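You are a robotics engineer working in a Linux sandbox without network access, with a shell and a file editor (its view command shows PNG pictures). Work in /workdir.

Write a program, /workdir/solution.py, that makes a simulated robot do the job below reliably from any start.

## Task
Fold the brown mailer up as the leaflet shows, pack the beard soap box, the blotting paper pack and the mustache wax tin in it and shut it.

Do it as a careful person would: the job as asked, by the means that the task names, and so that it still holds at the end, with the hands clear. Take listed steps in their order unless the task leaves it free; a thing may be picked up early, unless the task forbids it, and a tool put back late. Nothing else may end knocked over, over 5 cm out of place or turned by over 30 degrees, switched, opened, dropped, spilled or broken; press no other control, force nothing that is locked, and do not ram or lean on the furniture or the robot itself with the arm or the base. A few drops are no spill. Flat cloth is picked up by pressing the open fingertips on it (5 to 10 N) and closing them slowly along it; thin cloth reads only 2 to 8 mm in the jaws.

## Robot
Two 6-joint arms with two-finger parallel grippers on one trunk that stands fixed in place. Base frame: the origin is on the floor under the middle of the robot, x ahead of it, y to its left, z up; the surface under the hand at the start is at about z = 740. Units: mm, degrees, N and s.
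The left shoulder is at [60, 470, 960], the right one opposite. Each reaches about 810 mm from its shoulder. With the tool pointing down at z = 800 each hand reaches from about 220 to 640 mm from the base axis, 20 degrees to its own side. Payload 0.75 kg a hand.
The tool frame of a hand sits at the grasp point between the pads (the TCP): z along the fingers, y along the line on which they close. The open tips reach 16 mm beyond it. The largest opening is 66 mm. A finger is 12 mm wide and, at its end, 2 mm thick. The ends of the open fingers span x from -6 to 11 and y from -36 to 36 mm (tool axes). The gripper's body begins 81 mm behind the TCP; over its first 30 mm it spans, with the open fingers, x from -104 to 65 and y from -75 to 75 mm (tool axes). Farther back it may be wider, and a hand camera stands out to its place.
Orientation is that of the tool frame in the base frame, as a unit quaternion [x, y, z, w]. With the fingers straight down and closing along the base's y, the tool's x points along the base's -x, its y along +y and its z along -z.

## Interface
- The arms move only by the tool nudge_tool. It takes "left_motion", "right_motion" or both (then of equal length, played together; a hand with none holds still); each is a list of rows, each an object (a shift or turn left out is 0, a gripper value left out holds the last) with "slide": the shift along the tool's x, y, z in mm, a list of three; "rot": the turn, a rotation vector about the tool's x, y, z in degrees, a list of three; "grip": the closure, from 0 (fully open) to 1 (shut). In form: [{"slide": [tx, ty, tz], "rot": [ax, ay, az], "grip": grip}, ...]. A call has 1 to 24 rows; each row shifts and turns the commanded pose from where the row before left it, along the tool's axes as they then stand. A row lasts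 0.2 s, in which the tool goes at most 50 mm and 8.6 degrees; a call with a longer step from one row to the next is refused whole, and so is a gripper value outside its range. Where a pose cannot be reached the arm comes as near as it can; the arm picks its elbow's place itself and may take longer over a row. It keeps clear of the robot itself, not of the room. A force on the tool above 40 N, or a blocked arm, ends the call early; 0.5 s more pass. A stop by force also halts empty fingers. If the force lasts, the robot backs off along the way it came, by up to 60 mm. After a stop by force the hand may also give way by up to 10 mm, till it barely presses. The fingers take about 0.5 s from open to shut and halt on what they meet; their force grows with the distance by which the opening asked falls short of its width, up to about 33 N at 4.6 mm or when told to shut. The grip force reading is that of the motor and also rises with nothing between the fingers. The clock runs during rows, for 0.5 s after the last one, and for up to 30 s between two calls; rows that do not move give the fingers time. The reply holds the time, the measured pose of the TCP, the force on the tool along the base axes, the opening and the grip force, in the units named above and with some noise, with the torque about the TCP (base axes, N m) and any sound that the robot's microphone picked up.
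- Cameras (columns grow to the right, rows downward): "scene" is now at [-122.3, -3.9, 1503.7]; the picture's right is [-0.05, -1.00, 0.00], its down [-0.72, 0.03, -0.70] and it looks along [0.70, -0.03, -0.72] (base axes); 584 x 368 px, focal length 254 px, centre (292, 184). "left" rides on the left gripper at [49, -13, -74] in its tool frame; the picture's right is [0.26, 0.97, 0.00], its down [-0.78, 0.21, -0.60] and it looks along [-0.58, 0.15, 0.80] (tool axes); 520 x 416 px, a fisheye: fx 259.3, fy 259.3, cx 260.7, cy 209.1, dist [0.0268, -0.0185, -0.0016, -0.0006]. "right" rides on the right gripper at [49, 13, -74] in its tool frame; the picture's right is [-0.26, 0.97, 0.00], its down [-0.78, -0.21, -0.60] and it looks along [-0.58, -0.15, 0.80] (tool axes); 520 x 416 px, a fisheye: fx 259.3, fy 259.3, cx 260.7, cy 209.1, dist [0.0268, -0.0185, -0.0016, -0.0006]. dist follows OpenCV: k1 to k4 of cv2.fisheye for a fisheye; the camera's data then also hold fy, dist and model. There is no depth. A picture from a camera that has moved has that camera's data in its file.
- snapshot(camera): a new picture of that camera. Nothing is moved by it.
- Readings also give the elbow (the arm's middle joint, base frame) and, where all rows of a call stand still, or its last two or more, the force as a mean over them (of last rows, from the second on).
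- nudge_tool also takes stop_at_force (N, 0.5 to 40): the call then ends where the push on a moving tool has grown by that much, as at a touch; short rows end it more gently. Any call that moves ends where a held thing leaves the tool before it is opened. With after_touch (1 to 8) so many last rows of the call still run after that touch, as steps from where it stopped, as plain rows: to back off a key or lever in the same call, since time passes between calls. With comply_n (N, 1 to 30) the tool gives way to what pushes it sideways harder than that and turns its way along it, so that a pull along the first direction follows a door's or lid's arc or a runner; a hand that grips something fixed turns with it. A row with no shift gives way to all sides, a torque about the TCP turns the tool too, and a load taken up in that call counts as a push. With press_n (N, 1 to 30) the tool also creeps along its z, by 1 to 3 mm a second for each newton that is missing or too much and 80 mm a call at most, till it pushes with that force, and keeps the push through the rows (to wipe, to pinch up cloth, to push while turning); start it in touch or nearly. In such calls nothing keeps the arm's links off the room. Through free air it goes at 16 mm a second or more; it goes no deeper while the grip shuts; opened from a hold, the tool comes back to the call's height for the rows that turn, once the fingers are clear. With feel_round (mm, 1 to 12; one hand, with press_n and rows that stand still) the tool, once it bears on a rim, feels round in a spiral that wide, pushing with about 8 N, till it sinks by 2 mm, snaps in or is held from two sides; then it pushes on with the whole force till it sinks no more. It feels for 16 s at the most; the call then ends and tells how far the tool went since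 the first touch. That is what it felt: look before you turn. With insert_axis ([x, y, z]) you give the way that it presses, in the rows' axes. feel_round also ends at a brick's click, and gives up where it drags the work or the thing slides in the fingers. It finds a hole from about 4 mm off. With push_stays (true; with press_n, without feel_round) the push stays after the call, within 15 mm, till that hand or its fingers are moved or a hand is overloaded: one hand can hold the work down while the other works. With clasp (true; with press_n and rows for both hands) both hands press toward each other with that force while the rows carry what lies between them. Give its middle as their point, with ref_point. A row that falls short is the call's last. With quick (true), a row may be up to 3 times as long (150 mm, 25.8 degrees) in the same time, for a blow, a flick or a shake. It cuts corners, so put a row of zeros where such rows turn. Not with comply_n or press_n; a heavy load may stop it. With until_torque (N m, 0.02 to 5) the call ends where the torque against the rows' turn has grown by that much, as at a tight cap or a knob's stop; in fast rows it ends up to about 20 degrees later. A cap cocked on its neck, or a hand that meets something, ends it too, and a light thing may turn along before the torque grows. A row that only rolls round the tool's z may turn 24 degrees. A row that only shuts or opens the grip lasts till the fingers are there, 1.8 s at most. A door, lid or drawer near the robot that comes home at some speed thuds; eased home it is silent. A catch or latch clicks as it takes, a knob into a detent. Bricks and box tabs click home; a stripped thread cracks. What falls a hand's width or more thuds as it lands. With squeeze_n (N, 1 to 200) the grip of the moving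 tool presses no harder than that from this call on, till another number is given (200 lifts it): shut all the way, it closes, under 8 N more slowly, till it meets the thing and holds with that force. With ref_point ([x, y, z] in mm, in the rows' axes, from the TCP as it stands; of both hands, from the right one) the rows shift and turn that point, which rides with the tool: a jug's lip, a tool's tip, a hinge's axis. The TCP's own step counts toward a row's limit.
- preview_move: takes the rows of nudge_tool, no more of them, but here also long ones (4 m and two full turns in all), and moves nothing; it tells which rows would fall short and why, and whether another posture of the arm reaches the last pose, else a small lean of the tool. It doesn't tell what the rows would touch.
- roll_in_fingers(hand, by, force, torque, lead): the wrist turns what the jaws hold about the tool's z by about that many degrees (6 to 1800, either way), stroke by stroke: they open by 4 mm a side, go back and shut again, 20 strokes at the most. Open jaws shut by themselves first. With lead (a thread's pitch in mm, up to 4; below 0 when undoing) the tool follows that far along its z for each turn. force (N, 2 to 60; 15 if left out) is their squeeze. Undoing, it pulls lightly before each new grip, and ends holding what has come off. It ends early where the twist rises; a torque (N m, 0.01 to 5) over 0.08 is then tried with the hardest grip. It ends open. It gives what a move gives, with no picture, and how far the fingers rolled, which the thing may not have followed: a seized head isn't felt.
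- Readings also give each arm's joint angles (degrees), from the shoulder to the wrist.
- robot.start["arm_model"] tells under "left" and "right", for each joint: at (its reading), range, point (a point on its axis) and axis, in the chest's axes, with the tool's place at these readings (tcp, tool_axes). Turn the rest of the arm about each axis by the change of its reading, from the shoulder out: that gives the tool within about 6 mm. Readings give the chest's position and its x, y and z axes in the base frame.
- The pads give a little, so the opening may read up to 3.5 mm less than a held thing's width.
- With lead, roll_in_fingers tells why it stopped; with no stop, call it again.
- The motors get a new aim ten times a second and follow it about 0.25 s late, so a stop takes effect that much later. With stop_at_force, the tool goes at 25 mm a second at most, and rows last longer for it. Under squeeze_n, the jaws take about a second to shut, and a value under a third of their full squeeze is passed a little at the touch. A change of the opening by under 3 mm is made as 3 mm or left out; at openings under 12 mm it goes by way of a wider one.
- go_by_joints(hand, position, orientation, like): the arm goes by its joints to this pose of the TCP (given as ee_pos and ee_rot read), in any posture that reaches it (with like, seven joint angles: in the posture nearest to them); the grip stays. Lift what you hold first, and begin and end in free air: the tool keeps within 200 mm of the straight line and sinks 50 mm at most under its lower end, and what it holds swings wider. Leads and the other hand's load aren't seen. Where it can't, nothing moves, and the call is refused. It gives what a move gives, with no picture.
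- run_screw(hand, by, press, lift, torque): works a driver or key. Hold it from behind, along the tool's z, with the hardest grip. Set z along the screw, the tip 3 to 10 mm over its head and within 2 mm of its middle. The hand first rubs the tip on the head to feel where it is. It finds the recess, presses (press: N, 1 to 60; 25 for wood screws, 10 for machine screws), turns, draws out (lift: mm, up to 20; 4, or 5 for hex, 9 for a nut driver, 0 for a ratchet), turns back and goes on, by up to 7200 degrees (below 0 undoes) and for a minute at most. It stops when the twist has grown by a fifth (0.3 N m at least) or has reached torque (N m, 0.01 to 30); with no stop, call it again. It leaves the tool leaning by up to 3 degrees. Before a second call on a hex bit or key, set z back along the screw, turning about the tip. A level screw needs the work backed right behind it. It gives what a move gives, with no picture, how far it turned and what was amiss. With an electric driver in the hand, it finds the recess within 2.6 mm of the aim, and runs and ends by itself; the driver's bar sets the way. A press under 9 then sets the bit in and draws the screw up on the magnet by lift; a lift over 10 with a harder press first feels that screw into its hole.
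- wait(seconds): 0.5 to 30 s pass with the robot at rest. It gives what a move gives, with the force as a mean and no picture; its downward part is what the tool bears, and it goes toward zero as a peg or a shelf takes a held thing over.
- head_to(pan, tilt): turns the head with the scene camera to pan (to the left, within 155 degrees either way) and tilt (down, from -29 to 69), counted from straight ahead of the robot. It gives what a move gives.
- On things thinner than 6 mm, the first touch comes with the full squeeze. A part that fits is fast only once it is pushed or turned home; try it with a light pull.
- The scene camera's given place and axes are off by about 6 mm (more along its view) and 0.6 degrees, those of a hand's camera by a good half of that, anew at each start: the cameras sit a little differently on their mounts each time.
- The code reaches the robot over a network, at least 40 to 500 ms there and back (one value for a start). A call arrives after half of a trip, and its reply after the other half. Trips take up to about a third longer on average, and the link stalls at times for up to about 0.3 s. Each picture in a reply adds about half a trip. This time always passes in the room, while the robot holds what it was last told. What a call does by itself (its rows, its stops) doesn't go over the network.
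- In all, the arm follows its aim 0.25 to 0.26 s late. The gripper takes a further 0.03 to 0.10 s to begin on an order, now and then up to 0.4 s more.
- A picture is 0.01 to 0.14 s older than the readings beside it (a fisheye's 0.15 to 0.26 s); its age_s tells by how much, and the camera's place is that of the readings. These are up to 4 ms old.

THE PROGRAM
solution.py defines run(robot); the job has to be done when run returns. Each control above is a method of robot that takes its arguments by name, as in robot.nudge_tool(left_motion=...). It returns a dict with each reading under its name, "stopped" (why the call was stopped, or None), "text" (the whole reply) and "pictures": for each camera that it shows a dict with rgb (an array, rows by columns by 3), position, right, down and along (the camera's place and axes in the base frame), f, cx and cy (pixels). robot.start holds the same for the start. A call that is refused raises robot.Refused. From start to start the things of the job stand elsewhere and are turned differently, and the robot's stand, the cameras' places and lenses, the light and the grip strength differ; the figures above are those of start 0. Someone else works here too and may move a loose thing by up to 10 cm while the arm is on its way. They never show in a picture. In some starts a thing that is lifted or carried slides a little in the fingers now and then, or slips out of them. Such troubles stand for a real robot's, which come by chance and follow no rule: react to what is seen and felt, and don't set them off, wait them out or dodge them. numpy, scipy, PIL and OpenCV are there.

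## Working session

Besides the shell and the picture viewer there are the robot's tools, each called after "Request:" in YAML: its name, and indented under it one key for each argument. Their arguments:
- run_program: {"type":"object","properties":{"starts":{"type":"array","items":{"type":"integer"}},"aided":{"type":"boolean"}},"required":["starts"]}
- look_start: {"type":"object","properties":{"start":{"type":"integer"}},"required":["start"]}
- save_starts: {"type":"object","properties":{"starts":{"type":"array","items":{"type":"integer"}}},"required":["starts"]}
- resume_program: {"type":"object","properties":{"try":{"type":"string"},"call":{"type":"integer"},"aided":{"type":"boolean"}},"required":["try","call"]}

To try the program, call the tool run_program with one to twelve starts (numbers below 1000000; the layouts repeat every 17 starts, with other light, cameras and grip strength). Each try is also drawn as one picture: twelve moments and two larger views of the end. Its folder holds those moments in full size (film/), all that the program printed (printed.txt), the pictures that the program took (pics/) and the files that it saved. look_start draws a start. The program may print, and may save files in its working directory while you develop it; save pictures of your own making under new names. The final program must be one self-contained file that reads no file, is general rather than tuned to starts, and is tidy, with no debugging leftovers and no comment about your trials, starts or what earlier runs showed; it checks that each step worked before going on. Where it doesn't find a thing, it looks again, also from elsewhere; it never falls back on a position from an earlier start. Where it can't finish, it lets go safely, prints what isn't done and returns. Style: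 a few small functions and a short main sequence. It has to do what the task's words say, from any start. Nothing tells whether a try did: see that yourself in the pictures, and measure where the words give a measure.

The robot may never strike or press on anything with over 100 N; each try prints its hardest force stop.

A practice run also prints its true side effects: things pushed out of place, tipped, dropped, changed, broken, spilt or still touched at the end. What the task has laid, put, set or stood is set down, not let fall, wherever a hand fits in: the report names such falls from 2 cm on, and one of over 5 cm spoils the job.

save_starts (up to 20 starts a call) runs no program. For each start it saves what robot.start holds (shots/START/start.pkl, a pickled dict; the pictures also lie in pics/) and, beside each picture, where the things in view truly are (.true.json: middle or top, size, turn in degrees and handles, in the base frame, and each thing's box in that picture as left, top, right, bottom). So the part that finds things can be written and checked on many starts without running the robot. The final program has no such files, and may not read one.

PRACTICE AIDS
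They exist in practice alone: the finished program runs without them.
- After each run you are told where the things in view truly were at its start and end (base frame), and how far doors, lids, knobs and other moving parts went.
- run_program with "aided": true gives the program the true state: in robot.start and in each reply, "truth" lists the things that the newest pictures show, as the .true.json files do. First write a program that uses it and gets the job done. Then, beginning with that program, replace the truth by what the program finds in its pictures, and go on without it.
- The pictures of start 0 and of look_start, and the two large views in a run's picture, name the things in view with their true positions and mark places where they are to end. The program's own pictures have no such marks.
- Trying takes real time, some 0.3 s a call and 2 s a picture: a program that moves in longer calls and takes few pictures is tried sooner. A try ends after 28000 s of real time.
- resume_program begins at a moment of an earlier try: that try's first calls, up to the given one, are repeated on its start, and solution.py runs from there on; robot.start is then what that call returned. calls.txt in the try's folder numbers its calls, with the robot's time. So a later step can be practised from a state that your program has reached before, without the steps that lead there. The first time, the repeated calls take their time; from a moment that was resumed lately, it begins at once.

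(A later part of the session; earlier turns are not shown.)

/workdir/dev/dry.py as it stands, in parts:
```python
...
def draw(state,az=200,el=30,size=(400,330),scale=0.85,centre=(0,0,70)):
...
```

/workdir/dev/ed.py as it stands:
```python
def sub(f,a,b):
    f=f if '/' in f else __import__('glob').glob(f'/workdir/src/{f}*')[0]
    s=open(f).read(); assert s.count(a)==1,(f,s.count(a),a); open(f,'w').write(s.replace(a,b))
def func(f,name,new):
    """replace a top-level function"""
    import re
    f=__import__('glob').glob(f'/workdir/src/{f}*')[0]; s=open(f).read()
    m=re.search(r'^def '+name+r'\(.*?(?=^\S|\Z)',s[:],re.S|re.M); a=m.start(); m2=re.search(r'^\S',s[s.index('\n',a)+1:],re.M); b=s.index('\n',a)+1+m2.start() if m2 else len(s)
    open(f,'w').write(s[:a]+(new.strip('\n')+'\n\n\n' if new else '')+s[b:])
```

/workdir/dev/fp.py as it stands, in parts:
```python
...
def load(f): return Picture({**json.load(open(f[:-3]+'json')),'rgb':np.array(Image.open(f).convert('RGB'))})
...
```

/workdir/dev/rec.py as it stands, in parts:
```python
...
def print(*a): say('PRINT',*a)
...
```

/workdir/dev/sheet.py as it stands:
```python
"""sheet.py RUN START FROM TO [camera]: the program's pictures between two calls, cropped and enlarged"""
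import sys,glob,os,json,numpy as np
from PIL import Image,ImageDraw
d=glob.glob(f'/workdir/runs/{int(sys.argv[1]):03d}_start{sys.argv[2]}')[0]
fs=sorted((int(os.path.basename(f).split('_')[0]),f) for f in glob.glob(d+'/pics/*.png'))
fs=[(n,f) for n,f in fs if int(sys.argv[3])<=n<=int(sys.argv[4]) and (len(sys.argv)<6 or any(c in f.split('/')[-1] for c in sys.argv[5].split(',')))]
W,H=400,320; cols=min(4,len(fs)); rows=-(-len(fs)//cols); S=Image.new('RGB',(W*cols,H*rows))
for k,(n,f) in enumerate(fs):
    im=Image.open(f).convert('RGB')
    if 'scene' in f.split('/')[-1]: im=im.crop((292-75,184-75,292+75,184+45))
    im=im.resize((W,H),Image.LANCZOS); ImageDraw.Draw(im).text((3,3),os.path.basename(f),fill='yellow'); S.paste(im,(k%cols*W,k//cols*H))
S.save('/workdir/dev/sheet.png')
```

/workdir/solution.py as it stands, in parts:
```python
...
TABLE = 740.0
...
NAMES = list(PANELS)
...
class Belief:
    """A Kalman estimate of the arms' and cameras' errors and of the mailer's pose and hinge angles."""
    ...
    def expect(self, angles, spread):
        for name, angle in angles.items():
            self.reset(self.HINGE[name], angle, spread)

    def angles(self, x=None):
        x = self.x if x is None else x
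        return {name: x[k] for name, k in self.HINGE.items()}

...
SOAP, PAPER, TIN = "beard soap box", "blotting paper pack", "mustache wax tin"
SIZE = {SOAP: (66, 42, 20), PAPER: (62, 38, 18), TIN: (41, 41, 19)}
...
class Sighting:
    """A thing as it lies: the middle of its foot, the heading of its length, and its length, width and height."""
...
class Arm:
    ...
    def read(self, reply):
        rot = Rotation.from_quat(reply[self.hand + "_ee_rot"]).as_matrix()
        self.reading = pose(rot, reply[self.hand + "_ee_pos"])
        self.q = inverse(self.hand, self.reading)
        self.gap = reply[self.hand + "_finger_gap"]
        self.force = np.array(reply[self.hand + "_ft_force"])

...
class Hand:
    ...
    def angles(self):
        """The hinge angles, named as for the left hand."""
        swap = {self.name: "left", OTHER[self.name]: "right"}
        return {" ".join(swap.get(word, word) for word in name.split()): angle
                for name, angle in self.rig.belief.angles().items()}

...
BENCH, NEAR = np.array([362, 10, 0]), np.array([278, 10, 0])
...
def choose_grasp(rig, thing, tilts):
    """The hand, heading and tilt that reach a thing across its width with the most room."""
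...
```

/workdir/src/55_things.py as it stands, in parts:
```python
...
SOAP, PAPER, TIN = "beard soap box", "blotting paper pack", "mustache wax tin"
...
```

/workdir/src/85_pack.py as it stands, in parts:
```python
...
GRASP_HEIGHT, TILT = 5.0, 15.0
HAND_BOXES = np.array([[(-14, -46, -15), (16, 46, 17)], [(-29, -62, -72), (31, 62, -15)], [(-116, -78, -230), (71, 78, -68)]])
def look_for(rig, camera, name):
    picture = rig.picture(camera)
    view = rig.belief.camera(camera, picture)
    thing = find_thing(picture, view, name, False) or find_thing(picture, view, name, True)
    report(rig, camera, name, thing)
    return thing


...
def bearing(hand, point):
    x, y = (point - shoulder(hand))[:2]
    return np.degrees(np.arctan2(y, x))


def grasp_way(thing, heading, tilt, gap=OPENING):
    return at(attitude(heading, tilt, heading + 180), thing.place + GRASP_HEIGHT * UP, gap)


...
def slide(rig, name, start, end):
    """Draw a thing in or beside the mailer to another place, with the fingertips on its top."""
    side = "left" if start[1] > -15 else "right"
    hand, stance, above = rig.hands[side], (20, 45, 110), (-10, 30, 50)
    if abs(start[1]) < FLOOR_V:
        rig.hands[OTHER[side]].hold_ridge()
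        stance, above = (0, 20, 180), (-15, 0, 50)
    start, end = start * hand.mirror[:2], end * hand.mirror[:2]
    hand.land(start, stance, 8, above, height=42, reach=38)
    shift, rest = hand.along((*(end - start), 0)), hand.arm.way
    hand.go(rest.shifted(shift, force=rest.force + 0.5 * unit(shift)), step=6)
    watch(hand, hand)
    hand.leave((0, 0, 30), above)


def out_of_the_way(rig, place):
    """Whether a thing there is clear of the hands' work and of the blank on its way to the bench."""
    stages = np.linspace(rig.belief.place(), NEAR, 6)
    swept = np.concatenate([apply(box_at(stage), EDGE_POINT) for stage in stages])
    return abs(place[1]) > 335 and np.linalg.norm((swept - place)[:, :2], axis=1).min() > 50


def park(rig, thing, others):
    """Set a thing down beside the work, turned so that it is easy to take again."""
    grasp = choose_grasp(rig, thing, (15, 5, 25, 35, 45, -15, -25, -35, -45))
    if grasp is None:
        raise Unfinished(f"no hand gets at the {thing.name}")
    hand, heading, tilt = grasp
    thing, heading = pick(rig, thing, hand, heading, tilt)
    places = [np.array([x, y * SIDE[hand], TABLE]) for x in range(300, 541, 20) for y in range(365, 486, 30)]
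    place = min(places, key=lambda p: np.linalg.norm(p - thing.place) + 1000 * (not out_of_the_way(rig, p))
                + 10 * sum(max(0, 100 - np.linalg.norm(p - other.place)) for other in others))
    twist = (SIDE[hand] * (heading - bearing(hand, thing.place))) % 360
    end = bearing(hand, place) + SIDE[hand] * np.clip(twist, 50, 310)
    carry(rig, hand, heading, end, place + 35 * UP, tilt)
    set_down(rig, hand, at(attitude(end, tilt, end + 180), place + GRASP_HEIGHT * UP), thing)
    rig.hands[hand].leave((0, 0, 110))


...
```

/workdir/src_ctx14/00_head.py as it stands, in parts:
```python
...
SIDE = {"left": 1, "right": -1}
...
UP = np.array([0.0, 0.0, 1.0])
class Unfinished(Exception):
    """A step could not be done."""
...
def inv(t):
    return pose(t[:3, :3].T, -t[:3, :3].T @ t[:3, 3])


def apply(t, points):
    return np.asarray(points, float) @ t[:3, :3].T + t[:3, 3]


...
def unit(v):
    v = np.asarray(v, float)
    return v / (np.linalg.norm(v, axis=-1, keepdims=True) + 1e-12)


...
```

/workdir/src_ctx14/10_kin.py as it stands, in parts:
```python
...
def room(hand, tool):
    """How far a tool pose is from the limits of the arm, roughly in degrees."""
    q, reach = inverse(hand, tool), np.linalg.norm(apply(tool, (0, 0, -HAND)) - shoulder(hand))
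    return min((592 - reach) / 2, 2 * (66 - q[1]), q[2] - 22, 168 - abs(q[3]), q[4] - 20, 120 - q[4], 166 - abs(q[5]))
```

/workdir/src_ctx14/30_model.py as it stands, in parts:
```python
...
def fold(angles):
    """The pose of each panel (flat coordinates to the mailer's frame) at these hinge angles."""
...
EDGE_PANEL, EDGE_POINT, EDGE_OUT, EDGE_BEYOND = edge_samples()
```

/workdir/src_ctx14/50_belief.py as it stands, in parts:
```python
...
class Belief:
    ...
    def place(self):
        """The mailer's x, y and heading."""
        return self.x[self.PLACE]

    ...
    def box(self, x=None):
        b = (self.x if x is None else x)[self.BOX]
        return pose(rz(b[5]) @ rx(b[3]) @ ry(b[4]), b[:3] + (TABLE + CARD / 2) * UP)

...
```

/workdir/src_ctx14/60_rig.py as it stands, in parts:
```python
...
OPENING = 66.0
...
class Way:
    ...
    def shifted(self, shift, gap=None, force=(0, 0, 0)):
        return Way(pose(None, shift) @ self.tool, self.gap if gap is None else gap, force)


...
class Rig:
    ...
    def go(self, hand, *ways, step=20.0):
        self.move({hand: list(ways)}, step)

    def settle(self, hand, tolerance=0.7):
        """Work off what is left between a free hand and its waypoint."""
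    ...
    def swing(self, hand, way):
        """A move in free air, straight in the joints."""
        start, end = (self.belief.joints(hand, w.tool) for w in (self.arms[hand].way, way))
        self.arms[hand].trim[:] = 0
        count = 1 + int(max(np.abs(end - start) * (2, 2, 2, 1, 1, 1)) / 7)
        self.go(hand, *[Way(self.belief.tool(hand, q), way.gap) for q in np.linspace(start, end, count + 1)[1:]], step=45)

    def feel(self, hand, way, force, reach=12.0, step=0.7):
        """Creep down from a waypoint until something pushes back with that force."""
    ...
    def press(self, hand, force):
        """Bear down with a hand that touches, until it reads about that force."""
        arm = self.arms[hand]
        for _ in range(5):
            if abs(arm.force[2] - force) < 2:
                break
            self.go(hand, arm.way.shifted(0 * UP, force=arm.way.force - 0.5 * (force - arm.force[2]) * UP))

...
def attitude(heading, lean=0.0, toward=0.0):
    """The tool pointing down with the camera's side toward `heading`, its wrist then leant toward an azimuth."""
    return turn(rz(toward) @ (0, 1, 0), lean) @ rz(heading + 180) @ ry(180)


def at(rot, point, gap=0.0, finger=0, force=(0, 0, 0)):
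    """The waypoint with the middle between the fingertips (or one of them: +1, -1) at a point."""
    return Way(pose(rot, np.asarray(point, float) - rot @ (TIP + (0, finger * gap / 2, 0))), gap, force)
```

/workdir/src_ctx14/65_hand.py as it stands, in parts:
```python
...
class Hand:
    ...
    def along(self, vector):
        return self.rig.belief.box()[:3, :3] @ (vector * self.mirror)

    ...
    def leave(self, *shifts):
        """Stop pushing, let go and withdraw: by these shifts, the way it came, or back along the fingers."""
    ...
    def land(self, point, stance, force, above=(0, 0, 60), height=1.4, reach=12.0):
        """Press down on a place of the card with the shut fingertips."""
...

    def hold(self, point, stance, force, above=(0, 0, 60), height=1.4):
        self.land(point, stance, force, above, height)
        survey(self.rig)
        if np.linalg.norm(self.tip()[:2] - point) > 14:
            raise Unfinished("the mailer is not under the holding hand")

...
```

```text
truly, at the end (base frame, mm): brown mailer left wall top middle [363.0, 102.0, 805.0], turned to 88.0 degrees (shut 90.0, open 0.0); brown mailer right wall top middle [361.0, -79.0, 804.0], turned to 91.4 degrees (shut 90.0, open 0.0); brown mailer right outer wall middle [361.0, -82.0, 773.0], turned to 89.6 degrees (shut 90.0, open 0.0); brown mailer left outer wall middle [363.0, 105.0, 773.0], turned to 89.6 degrees (shut 90.0, open 0.0); brown mailer left lid wing middle [364.0, 93.0, 779.0], turned to 91.5 degrees (shut 90.0, open 0.0); brown mailer right lid wing middle [362.0, -69.0, 779.0], turned to 93.4 degrees (shut 90.0, open 0.0); brown mailer left inner wall middle [363.0, 98.0, 774.0], turned to 91.3 degrees (shut 90.0, open 0.0); brown mailer right inner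 wall middle [361.0, -75.0, 773.0], turned to 87.9 degrees (shut 90.0, open 0.0); brown mailer lid middle [363.0, 12.0, 802.0], turned to 91.5 degrees (shut 90.0, open 0.0); brown mailer front wall middle [305.0, 13.0, 773.0], turned to 89.4 degrees (shut 90.0, open 0.0); brown mailer back wall middle [418.0, 11.0, 773.0], turned to 90.9 degrees (shut 90.0, open 0.0)
truly, parts that move: brown mailer left inner wall turns from 90 (shut) to 0 (open) degrees: 0 at the start, -0.1 to 110 on the way, 91.3 at the end; brown mailer left wall top turns from 90 (shut) to 0 (open) degrees: 0 at the start, 0 to 99.1 on the way, 88 at the end; brown mailer left outer wall turns from 90 (shut) to 0 (open) degrees: -0 at the start, -0 to 90.5 on the way, 89.6 at the end; brown mailer left front ear turns from 90 (shut) to 0 (open) degrees: -0 at the start, -62.6 to 160.4 on the way, 89.5 at the end; brown mailer left back ear turns from 90 (shut) to 0 (open) degrees: 0 at the start, -48.1 to 151.8 on the way, 89.5 at the end; brown mailer front wall turns from 90 (shut) to 0 (open) degrees: 0 at the start, 0 to 156.2 on the way, 89.4 at the end; brown mailer right front ear turns from 90 (shut) to 0 (open) degrees: -0 at the start, -62.6 to 159.2 on the way, 89.5 at the end; brown mailer right outer wall turns from 90 (shut) to 0 (open) degrees: -0 at the start, -0.1 to 90.4 on the way, 89.6 at the end
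pack the beard soap box: the beard soap box is not where it was
pack the beard soap box: the beard soap box is not where it was
The mailer is folded, packed and shut.

start 134: the program ran to its end; ended at 1673 s after 1092 calls; force stops 0; side effects: none; picture: runs/072_start134/film.png
truly, at the start (base frame, mm): brown mailer middle [318.0, -7.0, 741.0], turned -86.0 degrees; beard soap box middle [407.0, 364.0, 750.0], turned -117.0 degrees; brown mailer inside top [322.0, -7.0, 743.0], turned -86.0 degrees; blotting paper pack middle [553.0, 312.0, 749.0], turned 105.0 degrees; mustache wax tin middle [385.0, -289.0, 749.0], turned -163.0 degrees; brown mailer right outer wall middle [326.0, -132.0, 741.0], turned to -0.0 degrees (shut 90.0, open 0.0); brown mailer back wall middle [406.0, -1.0, 741.0], turned to -0.0 degrees (shut 90.0, open 0.0); brown mailer right back ear middle [412.0, -116.0, 741.0], turned to 0.0 degrees (shut 90.0, open 0.0); brown mailer right wall top middle [329.0, -167.0, 741.0], turned to 0.0 degrees (shut 90.0, open 0.0); brown mailer front wall middle [230.0, -13.0, 741.0], turned to 0.0 degrees (shut 90.0, open 0.0); brown mailer right front ear middle [239.0, -128.0, 741.0], turned to -0.0 degrees (shut 90.0, open 0.0); brown mailer right inner wall middle [331.0, -201.0, 741.0], turned to 0.0 degrees (shut 90.0, open 0.0); brown mailer right lid wing middle [499.0, -101.0, 741.0], turned to 0.0 degrees (shut 90.0, open 0.0); brown mailer lid middle [492.0, 4.0, 741.0], turned to -0.0 degrees (shut 90.0, open 0.0); brown mailer left back ear middle [397.0, 113.0, 741.0], turned to 0.0 degrees (shut 90.0, open 0.0); brown mailer left outer wall middle [309.0, 117.0, 741.0], turned to -0.0 degrees (shut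 90.0, open 0.0)
truly, at the end (base frame, mm): brown mailer right wall top middle [364.0, -82.0, 804.0], turned to 93.5 degrees (shut 90.0, open 0.0); brown mailer left wall top middle [369.0, 98.0, 804.0], turned to 92.9 degrees (shut 90.0, open 0.0); brown mailer right outer wall middle [364.0, -85.0, 773.0], turned to 89.6 degrees (shut 90.0, open 0.0); brown mailer left outer wall middle [369.0, 102.0, 773.0], turned to 89.6 degrees (shut 90.0, open 0.0); brown mailer right lid wing middle [366.0, -73.0, 779.0], turned to 93.3 degrees (shut 90.0, open 0.0); brown mailer left lid wing middle [370.0, 89.0, 779.0], turned to 92.5 degrees (shut 90.0, open 0.0); brown mailer right inner wall middle [365.0, -78.0, 773.0], turned to 85.8 degrees (shut 90.0, open 0.0); brown mailer left inner wall middle [369.0, 94.0, 773.0], turned to 86.4 degrees (shut 90.0, open 0.0); brown mailer lid middle [367.0, 8.0, 802.0], turned to 91.5 degrees (shut 90.0, open 0.0); brown mailer front wall middle [310.0, 9.0, 773.0], turned to 89.3 degrees (shut 90.0, open 0.0); brown mailer back wall middle [423.0, 7.0, 773.0], turned to 90.9 degrees (shut 90.0, open 0.0); leaflet middle [722.0, 97.0, 873.0], turned -88.0 degrees
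truly, parts that move: brown mailer right outer wall turns from 90 (shut) to 0 (open) degrees: -0 at the start, -0.1 to 90.4 on the way, 89.6 at the end; brown mailer back wall turns from 90 (shut) to 0 (open) degrees: -0 at the start, -0 to 156.3 on the way, 90.9 at the end; brown mailer right back ear turns from 90 (shut) to 0 (open) degrees: 0 at the start, -57.9 to 147.2 on the way, 89.5 at the end; brown mailer right wall top turns from 90 (shut) to 0 (open) degrees: 0 at the start, 0 to 99.2 on the way, 93.5 at the end; brown mailer front wall turns from 90 (shut) to 0 (open) degrees: 0 at the start, 0 to 158.3 on the way, 89.3 at the end; brown mailer right front ear turns from 90 (shut) to 0 (open) degrees: -0 at the start, -69.4 to 146.5 on the way, 89.5 at the end; brown mailer right inner wall turns from 90 (shut) to 0 (open) degrees: 0 at the start, -0.1 to 110.6 on the way, 85.8 at the end; brown mailer right lid wing turns from 90 (shut) to 0 (open) degrees: 0 at the start, -0.7 to 160.2 on the way, 93.3 at the end
pack the blotting paper pack: the blotting paper pack is not where it was
The mailer is folded, packed and shut.

start 135: the program ran to its end; ended at 1876 s after 1112 calls; force stops 0; side effects: none; picture: runs/072_start135/film.png
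truly, at the start (base frame, mm): brown mailer middle [338.0, 62.0, 741.0], turned -125.0 degrees; beard soap box middle [393.0, 386.0, 750.0], turned -134.0 degrees; brown mailer inside top [341.0, 60.0, 743.0], turned -125.0 degrees; blotting paper pack middle [291.0, 294.0, 749.0], turned 72.0 degrees; mustache wax tin middle [463.0, -222.0, 749.0], turned -35.0 degrees; brown mailer right back ear middle [344.0, -81.0, 741.0], turned to 0.0 degrees (shut 90.0, open 0.0); brown mailer back wall middle [410.0, 12.0, 741.0], turned to -0.0 degrees (shut 90.0, open 0.0); brown mailer right outer wall middle [267.0, -41.0, 741.0], turned to -0.0 degrees (shut 90.0, open 0.0); brown mailer right lid wing middle [422.0, -123.0, 741.0], turned to 0.0 degrees (shut 90.0, open 0.0); brown mailer right wall top middle [247.0, -69.0, 741.0], turned to 0.0 degrees (shut 90.0, open 0.0); brown mailer lid middle [482.0, -37.0, 741.0], turned to -0.0 degrees (shut 90.0, open 0.0); brown mailer right inner wall middle [228.0, -98.0, 741.0], turned to 0.0 degrees (shut 90.0, open 0.0); brown mailer right front ear middle [201.0, 17.0, 741.0], turned to -0.0 degrees (shut 90.0, open 0.0); brown mailer front wall middle [266.0, 112.0, 741.0], turned to 0.0 degrees (shut 90.0, open 0.0); brown mailer left back ear middle [474.0, 108.0, 741.0], turned to 0.0 degrees (shut 90.0, open 0.0); brown mailer tuck flap middle [550.0, -83.0, 741.0], turned to -0.0 degrees (shut 90.0, open 0.0)
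truly, at the end (base frame, mm): brown mailer right wall top middle [366.0, -78.0, 804.0], turned to 91.7 degrees (shut 90.0, open 0.0); brown mailer left wall top middle [363.0, 102.0, 805.0], turned to 88.5 degrees (shut 90.0, open 0.0); brown mailer right outer wall middle [366.0, -82.0, 773.0], turned to 89.6 degrees (shut 90.0, open 0.0); brown mailer left outer wall middle [363.0, 105.0, 773.0], turned to 89.6 degrees (shut 90.0, open 0.0); brown mailer right lid wing middle [367.0, -69.0, 779.0], turned to 92.0 degrees (shut 90.0, open 0.0); brown mailer right inner wall middle [366.0, -74.0, 773.0], turned to 87.6 degrees (shut 90.0, open 0.0); brown mailer left lid wing middle [364.0, 92.0, 779.0], turned to 94.2 degrees (shut 90.0, open 0.0); brown mailer left inner wall middle [363.0, 98.0, 774.0], turned to 90.9 degrees (shut 90.0, open 0.0); brown mailer lid middle [365.0, 12.0, 802.0], turned to 91.5 degrees (shut 90.0, open 0.0); brown mailer front wall middle [308.0, 11.0, 773.0], turned to 89.3 degrees (shut 90.0, open 0.0); brown mailer back wall middle [420.0, 13.0, 773.0], turned to 90.9 degrees (shut 90.0, open 0.0)
truly, parts that move: brown mailer right back ear turns from 90 (shut) to 0 (open) degrees: 0 at the start, -61.7 to 154.5 on the way, 89.5 at the end; brown mailer back wall turns from 90 (shut) to 0 (open) degrees: -0 at the start, -0 to 157.3 on the way, 90.9 at the end; brown mailer right outer wall turns from 90 (shut) to 0 (open) degrees: -0 at the start, -0.1 to 90.4 on the way, 89.6 at the end; brown mailer right lid wing turns from 90 (shut) to 0 (open) degrees: 0 at the start, -0.9 to 157.6 on the way, 92 at the end; brown mailer right wall top turns from 90 (shut) to 0 (open) degrees: 0 at the start, 0 to 99.4 on the way,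 91.7 at the end; brown mailer lid turns from 90 (shut) to 0 (open) degrees: -0 at the start, -9.1 to 91.5 on the way, 91.5 at the end; brown mailer right inner wall turns from 90 (shut) to 0 (open) degrees: 0 at the start, -0.1 to 110.5 on the way, 87.6 at the end; brown mailer right front ear turns from 90 (shut) to 0 (open) degrees: -0 at the start, -65.9 to 159.5 on the way, 89.5 at the end
clear the bench: the mustache wax tin is not where it was
The mailer is folded, packed and shut.

start 136: the program ran to its end; ended at 2070 s after 1228 calls; force stops 1, the hardest at 40 N; side effects: none; picture: runs/072_start136/film.png
truly, at the start (base frame, mm): brown mailer middle [321.0, 63.0, 741.0], turned -73.0 degrees; beard soap box middle [294.0, 372.0, 750.0], turned -165.0 degrees; brown mailer inside top [324.0, 64.0, 743.0], turned -73.0 degrees; blotting paper pack middle [563.0, 300.0, 749.0], turned 128.0 degrees; mustache wax tin middle [278.0, -214.0, 749.0], turned -14.0 degrees; brown mailer right front ear middle [272.0, -72.0, 741.0], turned to -0.0 degrees (shut 90.0, open 0.0); brown mailer front wall middle [237.0, 37.0, 741.0], turned to 0.0 degrees (shut 90.0, open 0.0); brown mailer right outer wall middle [358.0, -57.0, 741.0], turned to -0.0 degrees (shut 90.0, open 0.0); brown mailer right wall top middle [368.0, -90.0, 741.0], turned to 0.0 degrees (shut 90.0, open 0.0); brown mailer right inner wall middle [378.0, -123.0, 741.0], turned to 0.0 degrees (shut 90.0, open 0.0); brown mailer left lid wing middle [457.0, 215.0, 741.0], turned to 0.0 degrees (shut 90.0, open 0.0); brown mailer right back ear middle [437.0, -21.0, 741.0], turned to 0.0 degrees (shut 90.0, open 0.0); brown mailer back wall middle [405.0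, 89.0, 741.0], turned to -0.0 degrees (shut 90.0, open 0.0); brown mailer left back ear middle [369.0, 198.0, 741.0], turned to 0.0 degrees (shut 90.0, open 0.0); brown mailer left inner wall middle [263.0, 248.0, 741.0], turned to 0.0 degrees (shut 90.0, open 0.0); brown mailer left front ear middle [204.0, 147.0, 741.0], turned to -0.0 degrees (shut 90.0, open 0.0)
truly, at the end (base frame, mm): brown mailer right wall top middle [368.0, -84.0, 804.0], turned to 90.8 degrees (shut 90.0, open 0.0); brown mailer left wall top middle [372.0, 96.0, 805.0], turned to 89.3 degrees (shut 90.0, open 0.0); brown mailer right outer wall middle [368.0, -88.0, 773.0], turned to 89.6 degrees (shut 90.0, open 0.0); brown mailer left outer wall middle [372.0, 99.0, 773.0], turned to 89.6 degrees (shut 90.0, open 0.0); brown mailer right lid wing middle [369.0, -75.0, 779.0], turned to 91.9 degrees (shut 90.0, open 0.0); brown mailer right inner wall middle [368.0, -80.0, 773.0], turned to 88.5 degrees (shut 90.0, open 0.0); brown mailer left lid wing middle [373.0, 87.0, 779.0], turned to 92.7 degrees (shut 90.0, open 0.0); brown mailer left inner wall middle [372.0, 92.0, 774.0], turned to 90.1 degrees (shut 90.0, open 0.0); brown mailer lid middle [371.0, 6.0, 802.0], turned to 91.5 degrees (shut 90.0, open 0.0); brown mailer front wall middle [313.0, 7.0, 773.0], turned to 89.3 degrees (shut 90.0, open 0.0); brown mailer back wall middle [426.0, 5.0, 773.0], turned to 90.9 degrees (shut 90.0, open 0.0); leaflet middle [740.0, 121.0, 873.0], turned -90.0 degrees
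truly, parts that move: brown mailer right front ear turns from 90 (shut) to 0 (open) degrees: -0 at the start, -68.7 to 146.7 on the way, 89.5 at the end; brown mailer front wall turns from 90 (shut) to 0 (open) degrees: 0 at the start, 0 to 158.1 on the way, 89.3 at the end; brown mailer right outer wall turns from 90 (shut) to 0 (open) degrees: -0 at the start, -0.1 to 90.4 on the way, 89.6 at the end; brown mailer right wall top turns from 90 (shut) to 0 (open) degrees: 0 at the start, 0 to 99.6 on the way, 90.8 at the end; brown mailer right inner wall turns from 90 (shut) to 0 (open) degrees: 0 at the start, -0.1 to 109.7 on the way, 88.5 at the end; brown mailer left lid wing turns from 90 (shut) to 0 (open) degrees: 0 at the start, -0.3 to 158.7 on the way, 92.7 at the end; brown mailer right back ear turns from 90 (shut) to 0 (open) degrees: 0 at the start, -57.1 to 148.3 on the way, 89.5 at the end; brown mailer back wall turns from 90 (shut) to 0 (open) degrees: -0 at the start, -0 to 156.1 on the way, 90.9 at the end
raise the front wall: a move was stopped: stopped in row 4 (right hand): the force on the tool passed its limit at 40 N (the readings are from after the stop); the commanded pose is now the measured one
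The mailer is folded, packed and shut.
```

```bash
cd /workdir && cat src/10_kin.py; cat > dev/reach.py <<'E'
import glob,numpy as np
exec(open('/workdir/solution.py').read())
class R: pass
rig=R(); rig.belief=Belief(); rig.belief.x[rig.belief.PLACE]=BENCH
rig.belief.expect({n:90 for n in NAMES if n in rig.belief.angles() and n not in('lid','tuck','left wing','right wing')},1)
print('     '+' '.join(f'{y:4d}' for y in range(130,600,50)))
for x in range(180,781,40):
    row=[]
    for y in range(130,600,50):
        ok=[choose_grasp(rig,Sighting(PAPER,SIZE[PAPER],(x,y,TABLE),h),(15,5,25,35,45,-15,-25,-35,-45)) is not None for h in range(0,180,30)]
        row.append(f'{sum(ok):4d}')
    print(x,'',' '.join(row),flush=True)
E
time python3 dev/reach.py
```

```text
# ---------------------------------------------------------------- arm kinematics

UPPER_ARM = np.array([59.55, 0.0, 300.0])
FOREARM = 300.0
HAND = 199.8
RANGE = np.array([[-173, -102, 15, -173, -103, -173], [173, 69, 176, 173, 124, 173]])


def shoulder(hand):
    return np.array([60.0, 470.0 * SIDE[hand], 960.0])


def chain(hand, q):
    """A point on each joint's axis, the axes, and the tool's pose."""
    s, p0 = SIDE[hand], shoulder(hand)
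    r0 = rz(-s * q[0])
    r1 = r0 @ ry(q[1])
    r2 = r1 @ ry(q[2] - 90)
    r3 = r2 @ rx(-s * q[3])
    r4 = r3 @ ry(q[4])
    r5 = r4 @ rx(-s * q[5])
    p1 = p0 + r1 @ UPPER_ARM
    p2 = p1 + r2[:, 0] * FOREARM
    axes = [-s * UP, r0[:, 1], r1[:, 1], -s * r2[:, 0], r3[:, 1], -s * r4[:, 0]]
    tool = pose(r5 @ ry(90), p2 + r5[:, 0] * HAND)
    return np.array([p0, p0, p1, p2, p2, p2]), np.array(axes), tool


def forward(hand, q):
    return chain(hand, q)[2]


def inverse(hand, tool):
    """The joint angles for a tool pose, elbow up and wrist bent down."""
    s = SIDE[hand]
    w = tool[:3, 3] - tool[:3, 2] * HAND - shoulder(hand)
    upper, r = np.linalg.norm(UPPER_ARM), np.hypot(w[0], w[1])
    d = min(np.hypot(r, w[2]), upper + FOREARM - 0.01)
    rise = np.arctan2(w[2], r) + np.arccos((upper ** 2 + d * d - FOREARM ** 2) / (2 * upper * d))
    heading = np.degrees(np.arctan2(w[1], w[0]))
    lean = np.degrees(np.arctan2(UPPER_ARM[2], UPPER_ARM[0]) - rise)
    dip = -np.degrees(np.arctan2(w[2] - upper * np.sin(rise), r - upper * np.cos(rise)))
    m = (rz(heading) @ ry(dip)).T @ tool[:3, :3] @ ry(-90)
    roll, bend, twist = np.degrees([np.arctan2(m[1, 0], -m[2, 0]), np.arccos(np.clip(m[0, 0], -1, 1)),
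                                    np.arctan2(m[0, 1], m[0, 2])])
    return wrap(np.array([-s * heading, lean, dip - lean + 90, -s * roll, bend, -s * twist]))


def torques(hand, q, point, force):
    """The joint torques (N m) of a force at a point of the hand."""
    points, axes, tool = chain(hand, q)
    return np.cross(axes, apply(tool, point) - points) @ np.asarray(force, float) / 1000


def room(hand, tool):
    """How far a tool pose is from the limits of the arm, roughly in degrees."""
    q, reach = inverse(hand, tool), np.linalg.norm(apply(tool, (0, 0, -HAND)) - shoulder(hand))
    return min((592 - reach) / 2, 2 * (66 - q[1]), q[2] - 22, 168 - abs(q[3]), q[4] - 20, 120 - q[4], 166 - abs(q[5]))


      130  180  230  280  330  380  430  480  530  580
180     0    0    0    0    0    0    0    0    0    0
220     2    3    2    3    3    3    3    3    3    4
260     5    6    6    6    6    6    6    6    6    6
300     3    5    6    6    6    6    6    6    6    6
340     1    5    5    6    6    6    6    6    6    6
380     0    4    5    6    6    6    6    6    6    6
420     0    4    5    6    6    6    6    6    6    6
460     1    5    6    6    6    6    6    6    6    6
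500     4    6    6    6    6    6    6    6    6    6
540     3    6    6    6    6    6    6    6    6    6
580     4    5    6    6    6    6    6    6    6    6
620     3    4    5    6    6    6    6    6    6    6
660     3    3    4    4    4    5    5    5    5    4
700     0    1    2    3    4    4    3    3    4    4
740     0    0    0    2    2    2    3    3    3    2
780     0    0    0    0    0    0    0    0    0    0
real	0m16.842s
user	0m16.900s
sys	0m0.064s
```

View /workdir/runs/072_start127/film.png

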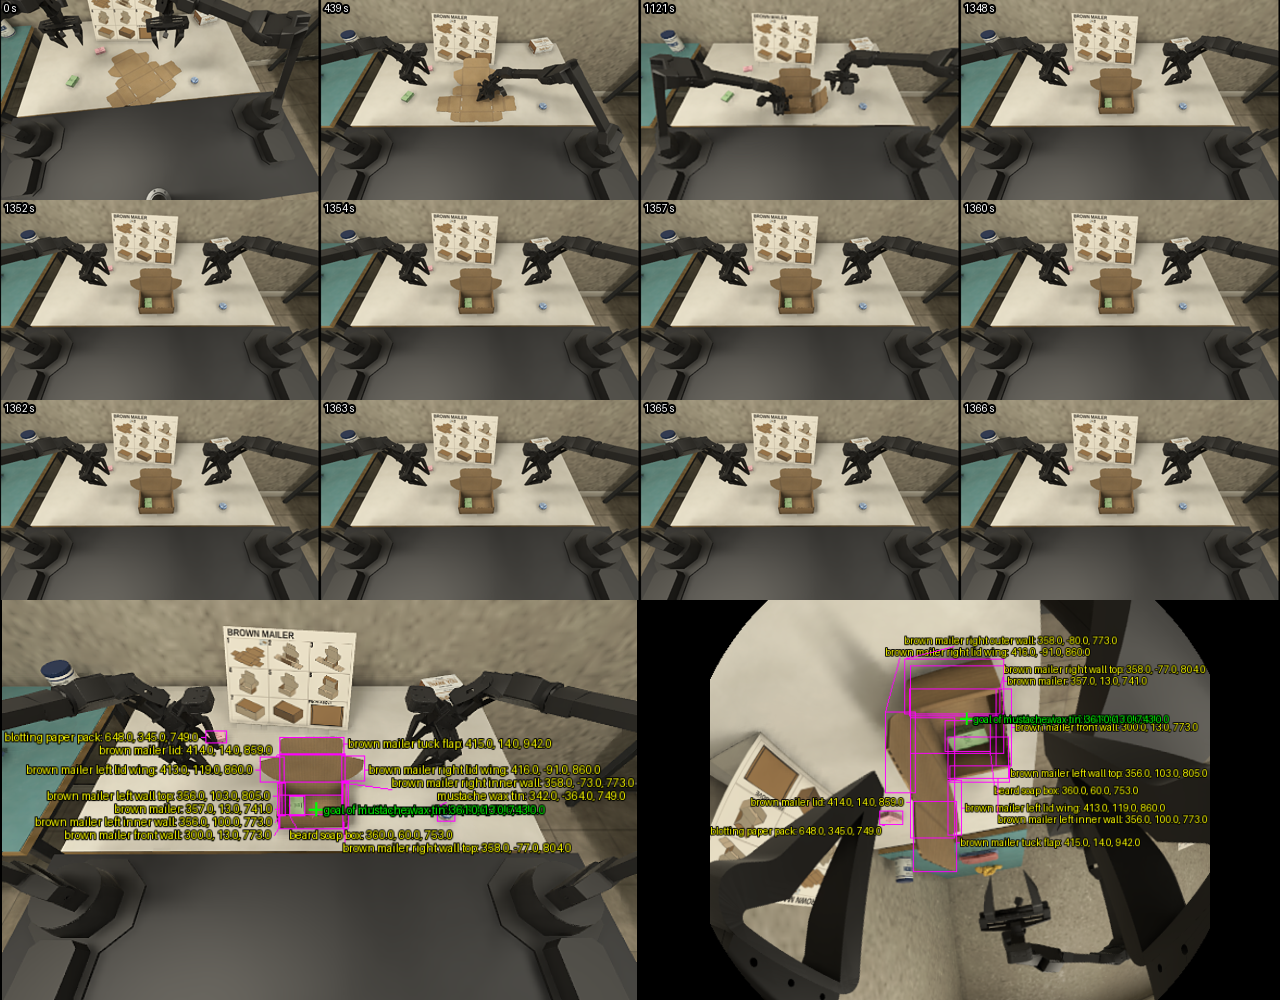

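```bash
cd /workdir && ls runs/072_start127/pics/*.png | xargs -n1 basename | head -40 | tr '\n' ' '; python3 dev/sheet.py 72 127 30 75 left; python3 - <<'E'
import pickle,glob,numpy as np
from scipy.spatial.transform import Rotation
for f in sorted(glob.glob('/workdir/runs/0[5-7]*/log.pkl')):
    L=pickle.load(open(f,'rb')); o=[]
    for i,(m,kw,r) in enumerate(L):
        if m=='nudge_tool':
            for h in('left','right'):
                rows=kw.get(h+'_motion')
                if rows and len(rows)==1 and rows[0]=={'grip':1.0} and r[h+'_finger_gap']>30 and r[h+'_ee_pos'][2]<775:
                    R=Rotation.from_quat(r[h+'_ee_rot']).as_matrix(); t=np.degrees(np.arcsin(R[2,0]))
                    if abs(t)>24: o.append((np.round(r[h+'_ee_pos']).tolist(),round(t),np.round(r[h+'_ft_force']).tolist()))
    if o: print(f[14:26],o)
E
```

```text
000_left.png 000_right.png 000_scene.png 002_left.png 004_right.png 006_scene.png 008_left.png 011_left.png 013_left.png 017_right.png 020_right.png 022_right.png 028_scene.png 029_scene.png 030_scene.png 031_scene.png 032_scene.png 033_scene.png 038_left.png 040_left.png 042_left.png 059_scene.png 060_left.png 061_right.png 062_scene.png 063_scene.png 064_scene.png 065_scene.png 066_scene.png 067_scene.png 068_scene.png 069_scene.png 070_scene.png 071_scene.png 072_scene.png 073_scene.png 076_right.png 079_right.png 081_right.png 119_scene.png 050_start46/ [([640.0, 131.0, 751.0], 32, [-4.0, 1.0, 2.0])]
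051_start46/ [([642.0, 130.0, 750.0], 32, [1.0, -1.0, 3.0])]
057_start63/ [([640.0, 130.0, 750.0], 32, [-4.0, 1.0, 1.0])]
071_start114 [([642.0, 133.0, 748.0], 32, [-2.0, 1.0, 1.0])]xargs: basename: terminated by signal 13
```

View /workdir/dev/sheet.png

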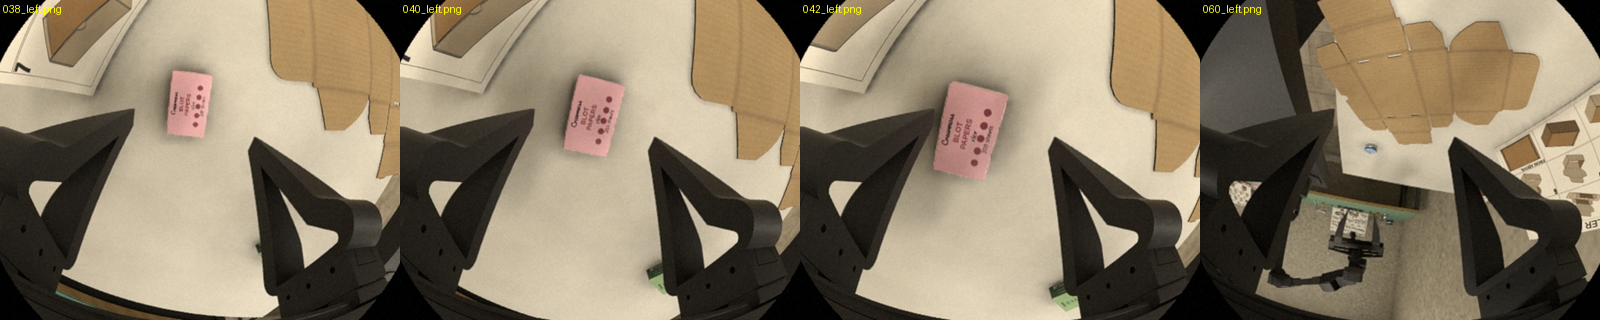

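```bash
cd /workdir && python3 - <<'E'
exec(open('/workdir/dev/ed.py').read())
func('85','choose_grasp','''def obstacles(rig):
    """Points on the raised card and on the robot's own ledge."""
    poses = fold(rig.belief.angles())
    card = np.concatenate([apply(rig.belief.box() @ poses[n], EDGE_POINT[EDGE_PANEL == k]) for k, n in enumerate(NAMES)])
    return np.concatenate([card[card[:, 2] > TABLE + 6], [(175, y, 825) for y in range(-600, 600, 10)]])


def gets_at(hand, way, points):
    """Whether a hand can come down to a waypoint, within its arm's limits and clear of these points."""
    tools = [way.shifted(z * UP).tool for z in (0, 35, 70, 120)]
    inside = (apply(inv(tool), points)[:, None] for tool in tools)
    return all(room(hand, tool) > 0 for tool in tools[:3]) and not any(
        np.all((p > HAND_BOXES[:, 0]) & (p < HAND_BOXES[:, 1]), 2).any() for p in inside)


def choose_grasp(rig, thing, tilts):
    """The hand, heading and tilt that reach a thing across its width with the most room."""
    headings = range(0, 360, 15) if thing.name == TIN else (thing.heading, thing.heading + 180)
    options, points = [], obstacles(rig)
    for hand, heading, tilt in product(SIDE, headings, tilts):
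        way = grasp_way(thing, heading, tilt)
        if gets_at(hand, way, points):
            twist = (SIDE[hand] * (heading - bearing(hand, thing.place))) % 360
            score = min(room(hand, way.tool), 8) - abs(tilt - TILT) - abs(twist - 70) / 20 + SIDE[hand] * thing.place[1] / 10
            options.append((score, hand, heading, tilt))
    return max(options)[1:] if options else None
''')
sub('85','''def out_of_the_way(rig, place):''','''def draw_in(rig, thing):
    """Draw a thing that lies too far, too near or too close to the card for a grasp some way toward free table."""
    hand, points = rig.hands["left" if thing.place[1] > 0 else "right"], obstacles(rig)
    shift = 75 * unit((430, 400 * hand.side, TABLE) - thing.place)
    ways = [at(attitude(toward + side, 45, toward), thing.place + thing.size[2] * UP)
            for toward, side in product(range(0, 360, 15), (90, -90))]
    ways = [way for way in ways if gets_at(hand.name, way, points) and gets_at(hand.name, way.shifted(shift), points)]
    if not ways:
        raise Unfinished(f"no hand gets at the {thing.name}")
    way = max(ways, key=lambda way: min(room(hand.name, w.tool) for w in (way, way.shifted(shift))))
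    hand.swing(way.shifted(110 * UP, OPENING))
    hand.go(way.shifted(60 * UP, OPENING), step=25)
    seen = look_for(rig, hand.name, thing.name) or thing
    if np.linalg.norm(seen.place - thing.place) > 30:
        raise Unfinished(f"the {thing.name} is not where it was")
    way = way.shifted(seen.place - thing.place + 8 * UP)
    hand.go(way.shifted(20 * UP), way.shifted(4 * UP))
    rig.settle(hand.name, 2.0)
    rig.feel(hand.name, way, 2.0, reach=18, step=1.0)
    hand.draw(shift)
    rig.close_looks[thing.name] = None
    hand.leave((0, 0, 20), (0, 0, 70))


def out_of_the_way(rig, place):''')
sub('85','''    grasp = choose_grasp(rig, thing, (15, 5, 25, 35, 45, -15, -25, -35, -45))
    if grasp is None:
        raise Unfinished(f"no hand gets at the {thing.name}")
''','''    grasp = choose_grasp(rig, thing, (15, 5, 25, 35, -15, -25, -35))
    if grasp is None:
        draw_in(rig, thing)
        return
''')
sub('85','''    hand.land(start, stance, 8, above, height=42, reach=38)
    shift, rest = hand.along((*(end - start), 0)), hand.arm.way
    hand.go(rest.shifted(shift, force=rest.force + 0.5 * unit(shift)), step=6)
''','''    hand.land(start, stance, 8, above, height=42, reach=38)
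    hand.draw(hand.along((*(end - start), 0)))
''')
sub('85','''    rig.feel(hand.name, way, 2.0, reach=18, step=1.0)
''','''    rig.feel(hand.name, way, 2.0, reach=18, step=1.0)
    rig.press(hand.name, 8)
''')
sub('65','''    def hold(self, point''','''    def draw(self, shift):
        """Take along what the fingertips press on."""
        self.go(self.arm.way.shifted(shift, force=self.arm.way.force + 0.5 * unit(shift)), step=6)

    def hold(self, point''')
E
sed -n 1,40p src/00_head.py; cat dev/rec.py dev/build2.py
```

```text
"""Fold a roll-end mailer with two hands, pack three things in it and shut it."""
import re
from contextlib import contextmanager

import cv2
import numpy as np
from scipy.ndimage import map_coordinates
from scipy.optimize import least_squares
from scipy.spatial.transform import Rotation

TABLE = 740.0
SIDE = {"left": 1, "right": -1}
OTHER = {"left": "right", "right": "left"}
UP = np.array([0.0, 0.0, 1.0])


class Unfinished(Exception):
    """A step could not be done."""


# ---------------------------------------------------------------- geometry

def turn(axis, degrees):
    x, y, z = np.asarray(axis, float) / np.linalg.norm(axis)
    k = np.array([[0, -z, y], [z, 0, -x], [-y, x, 0]])
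    a = np.radians(degrees)
    return np.eye(3) + np.sin(a) * k + (1 - np.cos(a)) * k @ k


def rx(a):
    return turn((1, 0, 0), a)


def ry(a):
    return turn((0, 1, 0), a)


def rz(a):
    return turn((0, 0, 1), a)

import pickle as _pk, traceback as _tb
np.set_printoptions(precision=1,suppress=True,linewidth=170)
class Rec:
    def __init__(s,robot):
        s._r=robot; s.start=robot.start; s.Refused=robot.Refused; s.log=[]; s.n=0; s.truth={}; s._add('start',{},robot.start)
    def _add(s,m,kw,r):
        d={k:v for k,v in r.items() if k not in('pictures',)}
        d['pictures']={}
        for c,p in r.get('pictures',{}).items():
            d['pictures'][c]={k:v for k,v in p.items() if k!='rgb'}
            d['pictures'][c]['png']=cv2.imencode('.png',p['rgb'])[1].tobytes()
        s.log.append((m,kw,d)); s.last=r
        for t in r.get('truth') or []: TRUTH[t['name']]=t
    def note(s,tag,**kw): s.log.append(('note',dict(tag=tag,call=s.n,**kw),{}))
    def __getattr__(s,m):
        f=getattr(s._r,m)
        def g(**kw):
            r=f(**kw); s.n+=1; s._add(m,kw,r)
            for l in r.get('text','').split('\n'):
                if 'click' in l or 'thud' in l or 'sound' in l or 'crack' in l: say('SOUND',l[:120])
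            return r
        return g
REC=[None]
def note(tag,**kw): REC[0].note(tag,**kw)
_upd=Belief.update
def _update(s,name,picture,*a,**k):
    x0,c0=s.x.copy(),s.cov.copy(); r=_upd(s,name,picture,*a,**k); note('fit',name=name,x0=x0,cov0=c0,x=s.x.copy(),share=r,args=a,edges=s.edges); return r
Belief.update=_update
_mv=Rig.move
def _move(s,paths,*a,**k):
    try: _mv(s,paths,*a,**k)
    finally:
        for h in paths:
            A=s.arms[h]; note('moved',h=h,want=A.way.tool,tool=A.tool(),q=A.q.copy(),qd=s.belief.joints(h,A.way.tool),qc=inverse(h,A.command),heading=A.heading.copy(),trim=A.trim.copy(),force=A.way.force,ft=s.reply[h+'_ft_force'],box=s.belief.box())
Rig.move=_move
def say(*a): note('say',text=' '.join(str(x) for x in a))
def short(n): return n[13:].replace('lid wing','wing').replace('wall top','top').replace(' wall','').replace(' flap','')
def truth(rig,cam='scene',tag=''):
    R=REC[0]; T=[]
    for c in cam.split():
        t=rig.robot.snapshot(camera=c).get('truth') or []; T+=t.get('things',t) if isinstance(t,dict) else t
    d={short(t['name']):t['now'] for t in T if 'now' in t}; b=[(*t['centre'],wrap(t['yaw']+90),t['tilt']) for t in T if t['name']=='brown mailer'][:1]
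    bel=rig.belief.angles(); sh=lambda k:k.replace('left ','L').replace('right ','R').replace(' ear','E')
    note('state',label=tag,angles={**bel,**d},box=pose(rz(b[0][3]),np.add(b[0][:3],(0,0,.4))) if b else rig.belief.box(),**{h:(a.tool(),a.gap) for h,a in rig.arms.items()})
    say('T',tag,' '.join(f'{sh(k)} {d[k]:.0f}'+(f'({bel[k]:.0f})' if abs(bel[k]-d[k])>2.5 and SHOW_BELIEF else '') for k in HINGES if k in d and (abs(d[k])>1.5 or SHOW_BELIEF and abs(bel[k])>3)),'| box',*[f'{v:.0f}' for v in (b[0] if b else ())],'bel',rig.belief.x[Belief.BOX][[0,1,5]],'F',*[np.round(a.force).astype(int) for a in rig.arms.values()]); return d
SHOW_BELIEF=False
def where(rig,h,finger=0,tag=''):
    A=rig.arms[h]; B=inv(rig.belief.box())
    say(tag,h,'tip',apply(B,A.tip(finger)),'want',apply(B@A.way.tool,TIP+(0,finger*A.way.gap/2,0)),'gap',A.gap,'F',rig.reply[h+'_ft_force'],[l for l in rig.reply['text'].split('\n') if 'sound' in l or 'hear' in l])
def checkpoint(rig,name):
    import base64
    st=dict(x=rig.belief.x,cov=rig.belief.cov,arms={h:{k:(v.__dict__ if k=='way' else v) for k,v in a.__dict__.items() if k!='belief'} for h,a in rig.arms.items()},extra={k:v for k,v in rig.__dict__.items() if k not in('robot','belief','arms','reply','seen')})
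    note('checkpoint',name=name,state=_pk.dumps(st))
def restore(rig):
    st=_pk.loads(STATE); rig.belief.x,rig.belief.cov=st['x'],st['cov']; rig.__dict__.update(st['extra']); rig.reply=rig.robot.start
    for h,d in st['arms'].items():
        w=d.pop('way'); rig.arms[h].__dict__.update(d); rig.arms[h].way=Way(w['tool'],w['gap'],w['force'])
def run(robot):
    REC[0]=r=Rec(robot)
    try: main(r)
    except Exception as e: say('ERR',[f'{f.name}:{f.lineno}' for f in _tb.extract_tb(e.__traceback__)][1:],repr(e)[:200])
    finally: _pk.dump(r.log,open('log.pkl','wb'))
def now(rig,*names):
    t=rig.robot.last.get('truth') or []; d={short(x['name']):x['now'] for x in t if 'now' in x}; return [d.get(n) for n in names]
def watch(hand,holder):
    w=hand.arm.way; B=inv(hand.rig.belief.box()); want=apply(B@w.tool,TIP)*hand.mirror
    say(*['-' if a is None else f'{a:.0f}' for a in now(hand.rig,*WATCH)],'| want',want.round().astype(int),'off',hand.tip()-want,'gap',round(hand.arm.gap),'F',(hand.arm.force*hand.mirror).round().astype(int),holder.arm.force.round().astype(int))
def true_things(rig): return {t['name']:t for t in (rig.robot.last.get('truth') or []) if t['name'] in SIZE}
def report(rig,camera,name,thing):
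    t=true_things(rig).get(name)
    if thing is None: say('see',camera,name[:5],None)
    elif t and VERBOSE: say('see',camera,name[:5],'err',thing.place[:2]-t['centre'][:2],round((thing.heading-t['yaw']+90)%180-90)*(name!=TIN),'miss',round(thing.miss,1),'!'*(thing.size!=SIZE[name]))
def things(rig):
    b=[t for t in rig.robot.last.get('truth') or [] if t['name']=='brown mailer']; B=inv(pose(rz(b[0]['yaw']+90),b[0]['centre']) if b else rig.belief.box())
    say('things',*[f"{n[:5]} {apply(B,t['centre']).round()} yaw {(t['yaw']+np.degrees(np.arctan2(B[1,0],B[0,0]))+90)%180-90:.0f} tilt {t['tilt']}" for n,t in true_things(rig).items()])
VERBOSE=True

# ---- context 7
WATCH=[]
def print(*a): say('PRINT',*a)
_skipping=[None]
def skip(rig,aim):
    if _skipping[0] is None: _skipping[0]=RESUME is not None
    if _skipping[0]:
        if aim==RESUME: _skipping[0]=False
        return True
    if aim==globals().get('STOP'): raise KeyError('stop')
    return False
TRUTH={}
def mark(rig,label,cam='scene'):
    if cam: rig.robot.snapshot(camera=cam)
    for t in rig.robot.last.get('truth') or []: TRUTH[t['name']]=t
    d={short(n):t['now'] for n,t in TRUTH.items() if 'now' in t}; b=TRUTH.get('brown mailer'); bel=rig.belief.angles()
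    box=pose(rz(b['yaw']+90),np.add(b['centre'],(0,0,.4))) if b else rig.belief.box()
    note('state',label=label,angles={**bel,**d},belief=bel,place=rig.belief.place(),box=box,clicks=rig.clicks,things={n:TRUTH[n] for n in SIZE if n in TRUTH},**{h:(a.tool(),a.gap) for h,a in rig.arms.items()})
    say('T',label); checkpoint(rig,label)
def checkpoint(rig,name):
    st=dict(locked=rig.belief.locked,x=rig.belief.x,cov=rig.belief.cov,arms={h:{k:(v.__dict__ if k=="way" else v) for k,v in a.__dict__.items() if k!="belief"} for h,a in rig.arms.items()},
      hands={h:dict(busy=a.busy,way_out=a.way_out) for h,a in rig.hands.items()},extra={k:v for k,v in rig.__dict__.items() if k not in('robot','belief','arms','reply','seen','hands','pictures','close_looks')})
    note('checkpoint',name=name,state=_pk.dumps(st))
_restore=restore
def restore(rig):
    _restore(rig); rig.belief.locked=_pk.loads(STATE).get("locked",{})
    for h,d in _pk.loads(STATE).get('hands',{}).items(): rig.hands[h].__dict__.update(d)
_survey=survey
def survey(rig,goal=None):
    B=rig.belief; x,cov,prior=B.x.copy(),B.cov.copy(),B.angles(); n0=len(rig.robot.log)
    shares=_survey(rig,goal); names=list(rig.pictures); fresh={}
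    for m,kw,r in rig.robot.log[n0:]:
        for t in r.get('truth') or []: fresh[t['name']]=t
    TRUTH.update(fresh); b=fresh.get('brown mailer'); true=np.array([*b['centre'][:2],wrap(b['yaw']+90)]) if b else None
    d={short(n):t['now'] for n,t in TRUTH.items() if 'now' in t}
    if b and not hasattr(rig,'bias'): rig.bias=B.place()-true
    note('survey',angles=d,prior=prior,true=true,things={n:TRUTH[n] for n in SIZE if n in TRUTH},x=x,cov=cov,names=names,goal=goal or {},post=B.angles(),shares=shares,err=B.place()-true-rig.bias if b else None)
    say('shares',*np.round(shares,2),'err',B.place()-true-rig.bias if b else '',*[f'{k} {d[k]:.0f}({B.angles()[k]:.0f})' for k in d if abs(d[k]-B.angles()[k])>5])
    return shares
def main(robot):
    rig=Rig(robot)
    if STATE: restore(rig)
    for _,stage in STAGES: stage(rig)
"""build2.py exp.py run start call: as build.py, from the belief that replay.py kept"""
import sys,glob,pickle
s=''.join(open(f).read() for f in sorted(glob.glob('/workdir/src/[0-8]*.py')))
s+=open('/workdir/dev/rec.py').read()+'\n'+open(sys.argv[1]).read()
d=glob.glob(f'/workdir/runs/{int(sys.argv[2]):03d}_start{sys.argv[3]}')[0]
c=[c for c in pickle.load(open(d+'/states.pkl','rb')) if c['call']==int(sys.argv[4])][0]
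st=pickle.dumps(dict(x=c['x'],cov=c['cov'],locked=c['locked'],arms={},hands={},extra={'clicks':c['clicks']}))
s+=f'\nSTATE={st!r}\nRESUME={c["aim"]!r}\n'; print(d,c['aim'])
compile(s,'solution.py','exec'); open('/workdir/solution.py','w').write(s)
```

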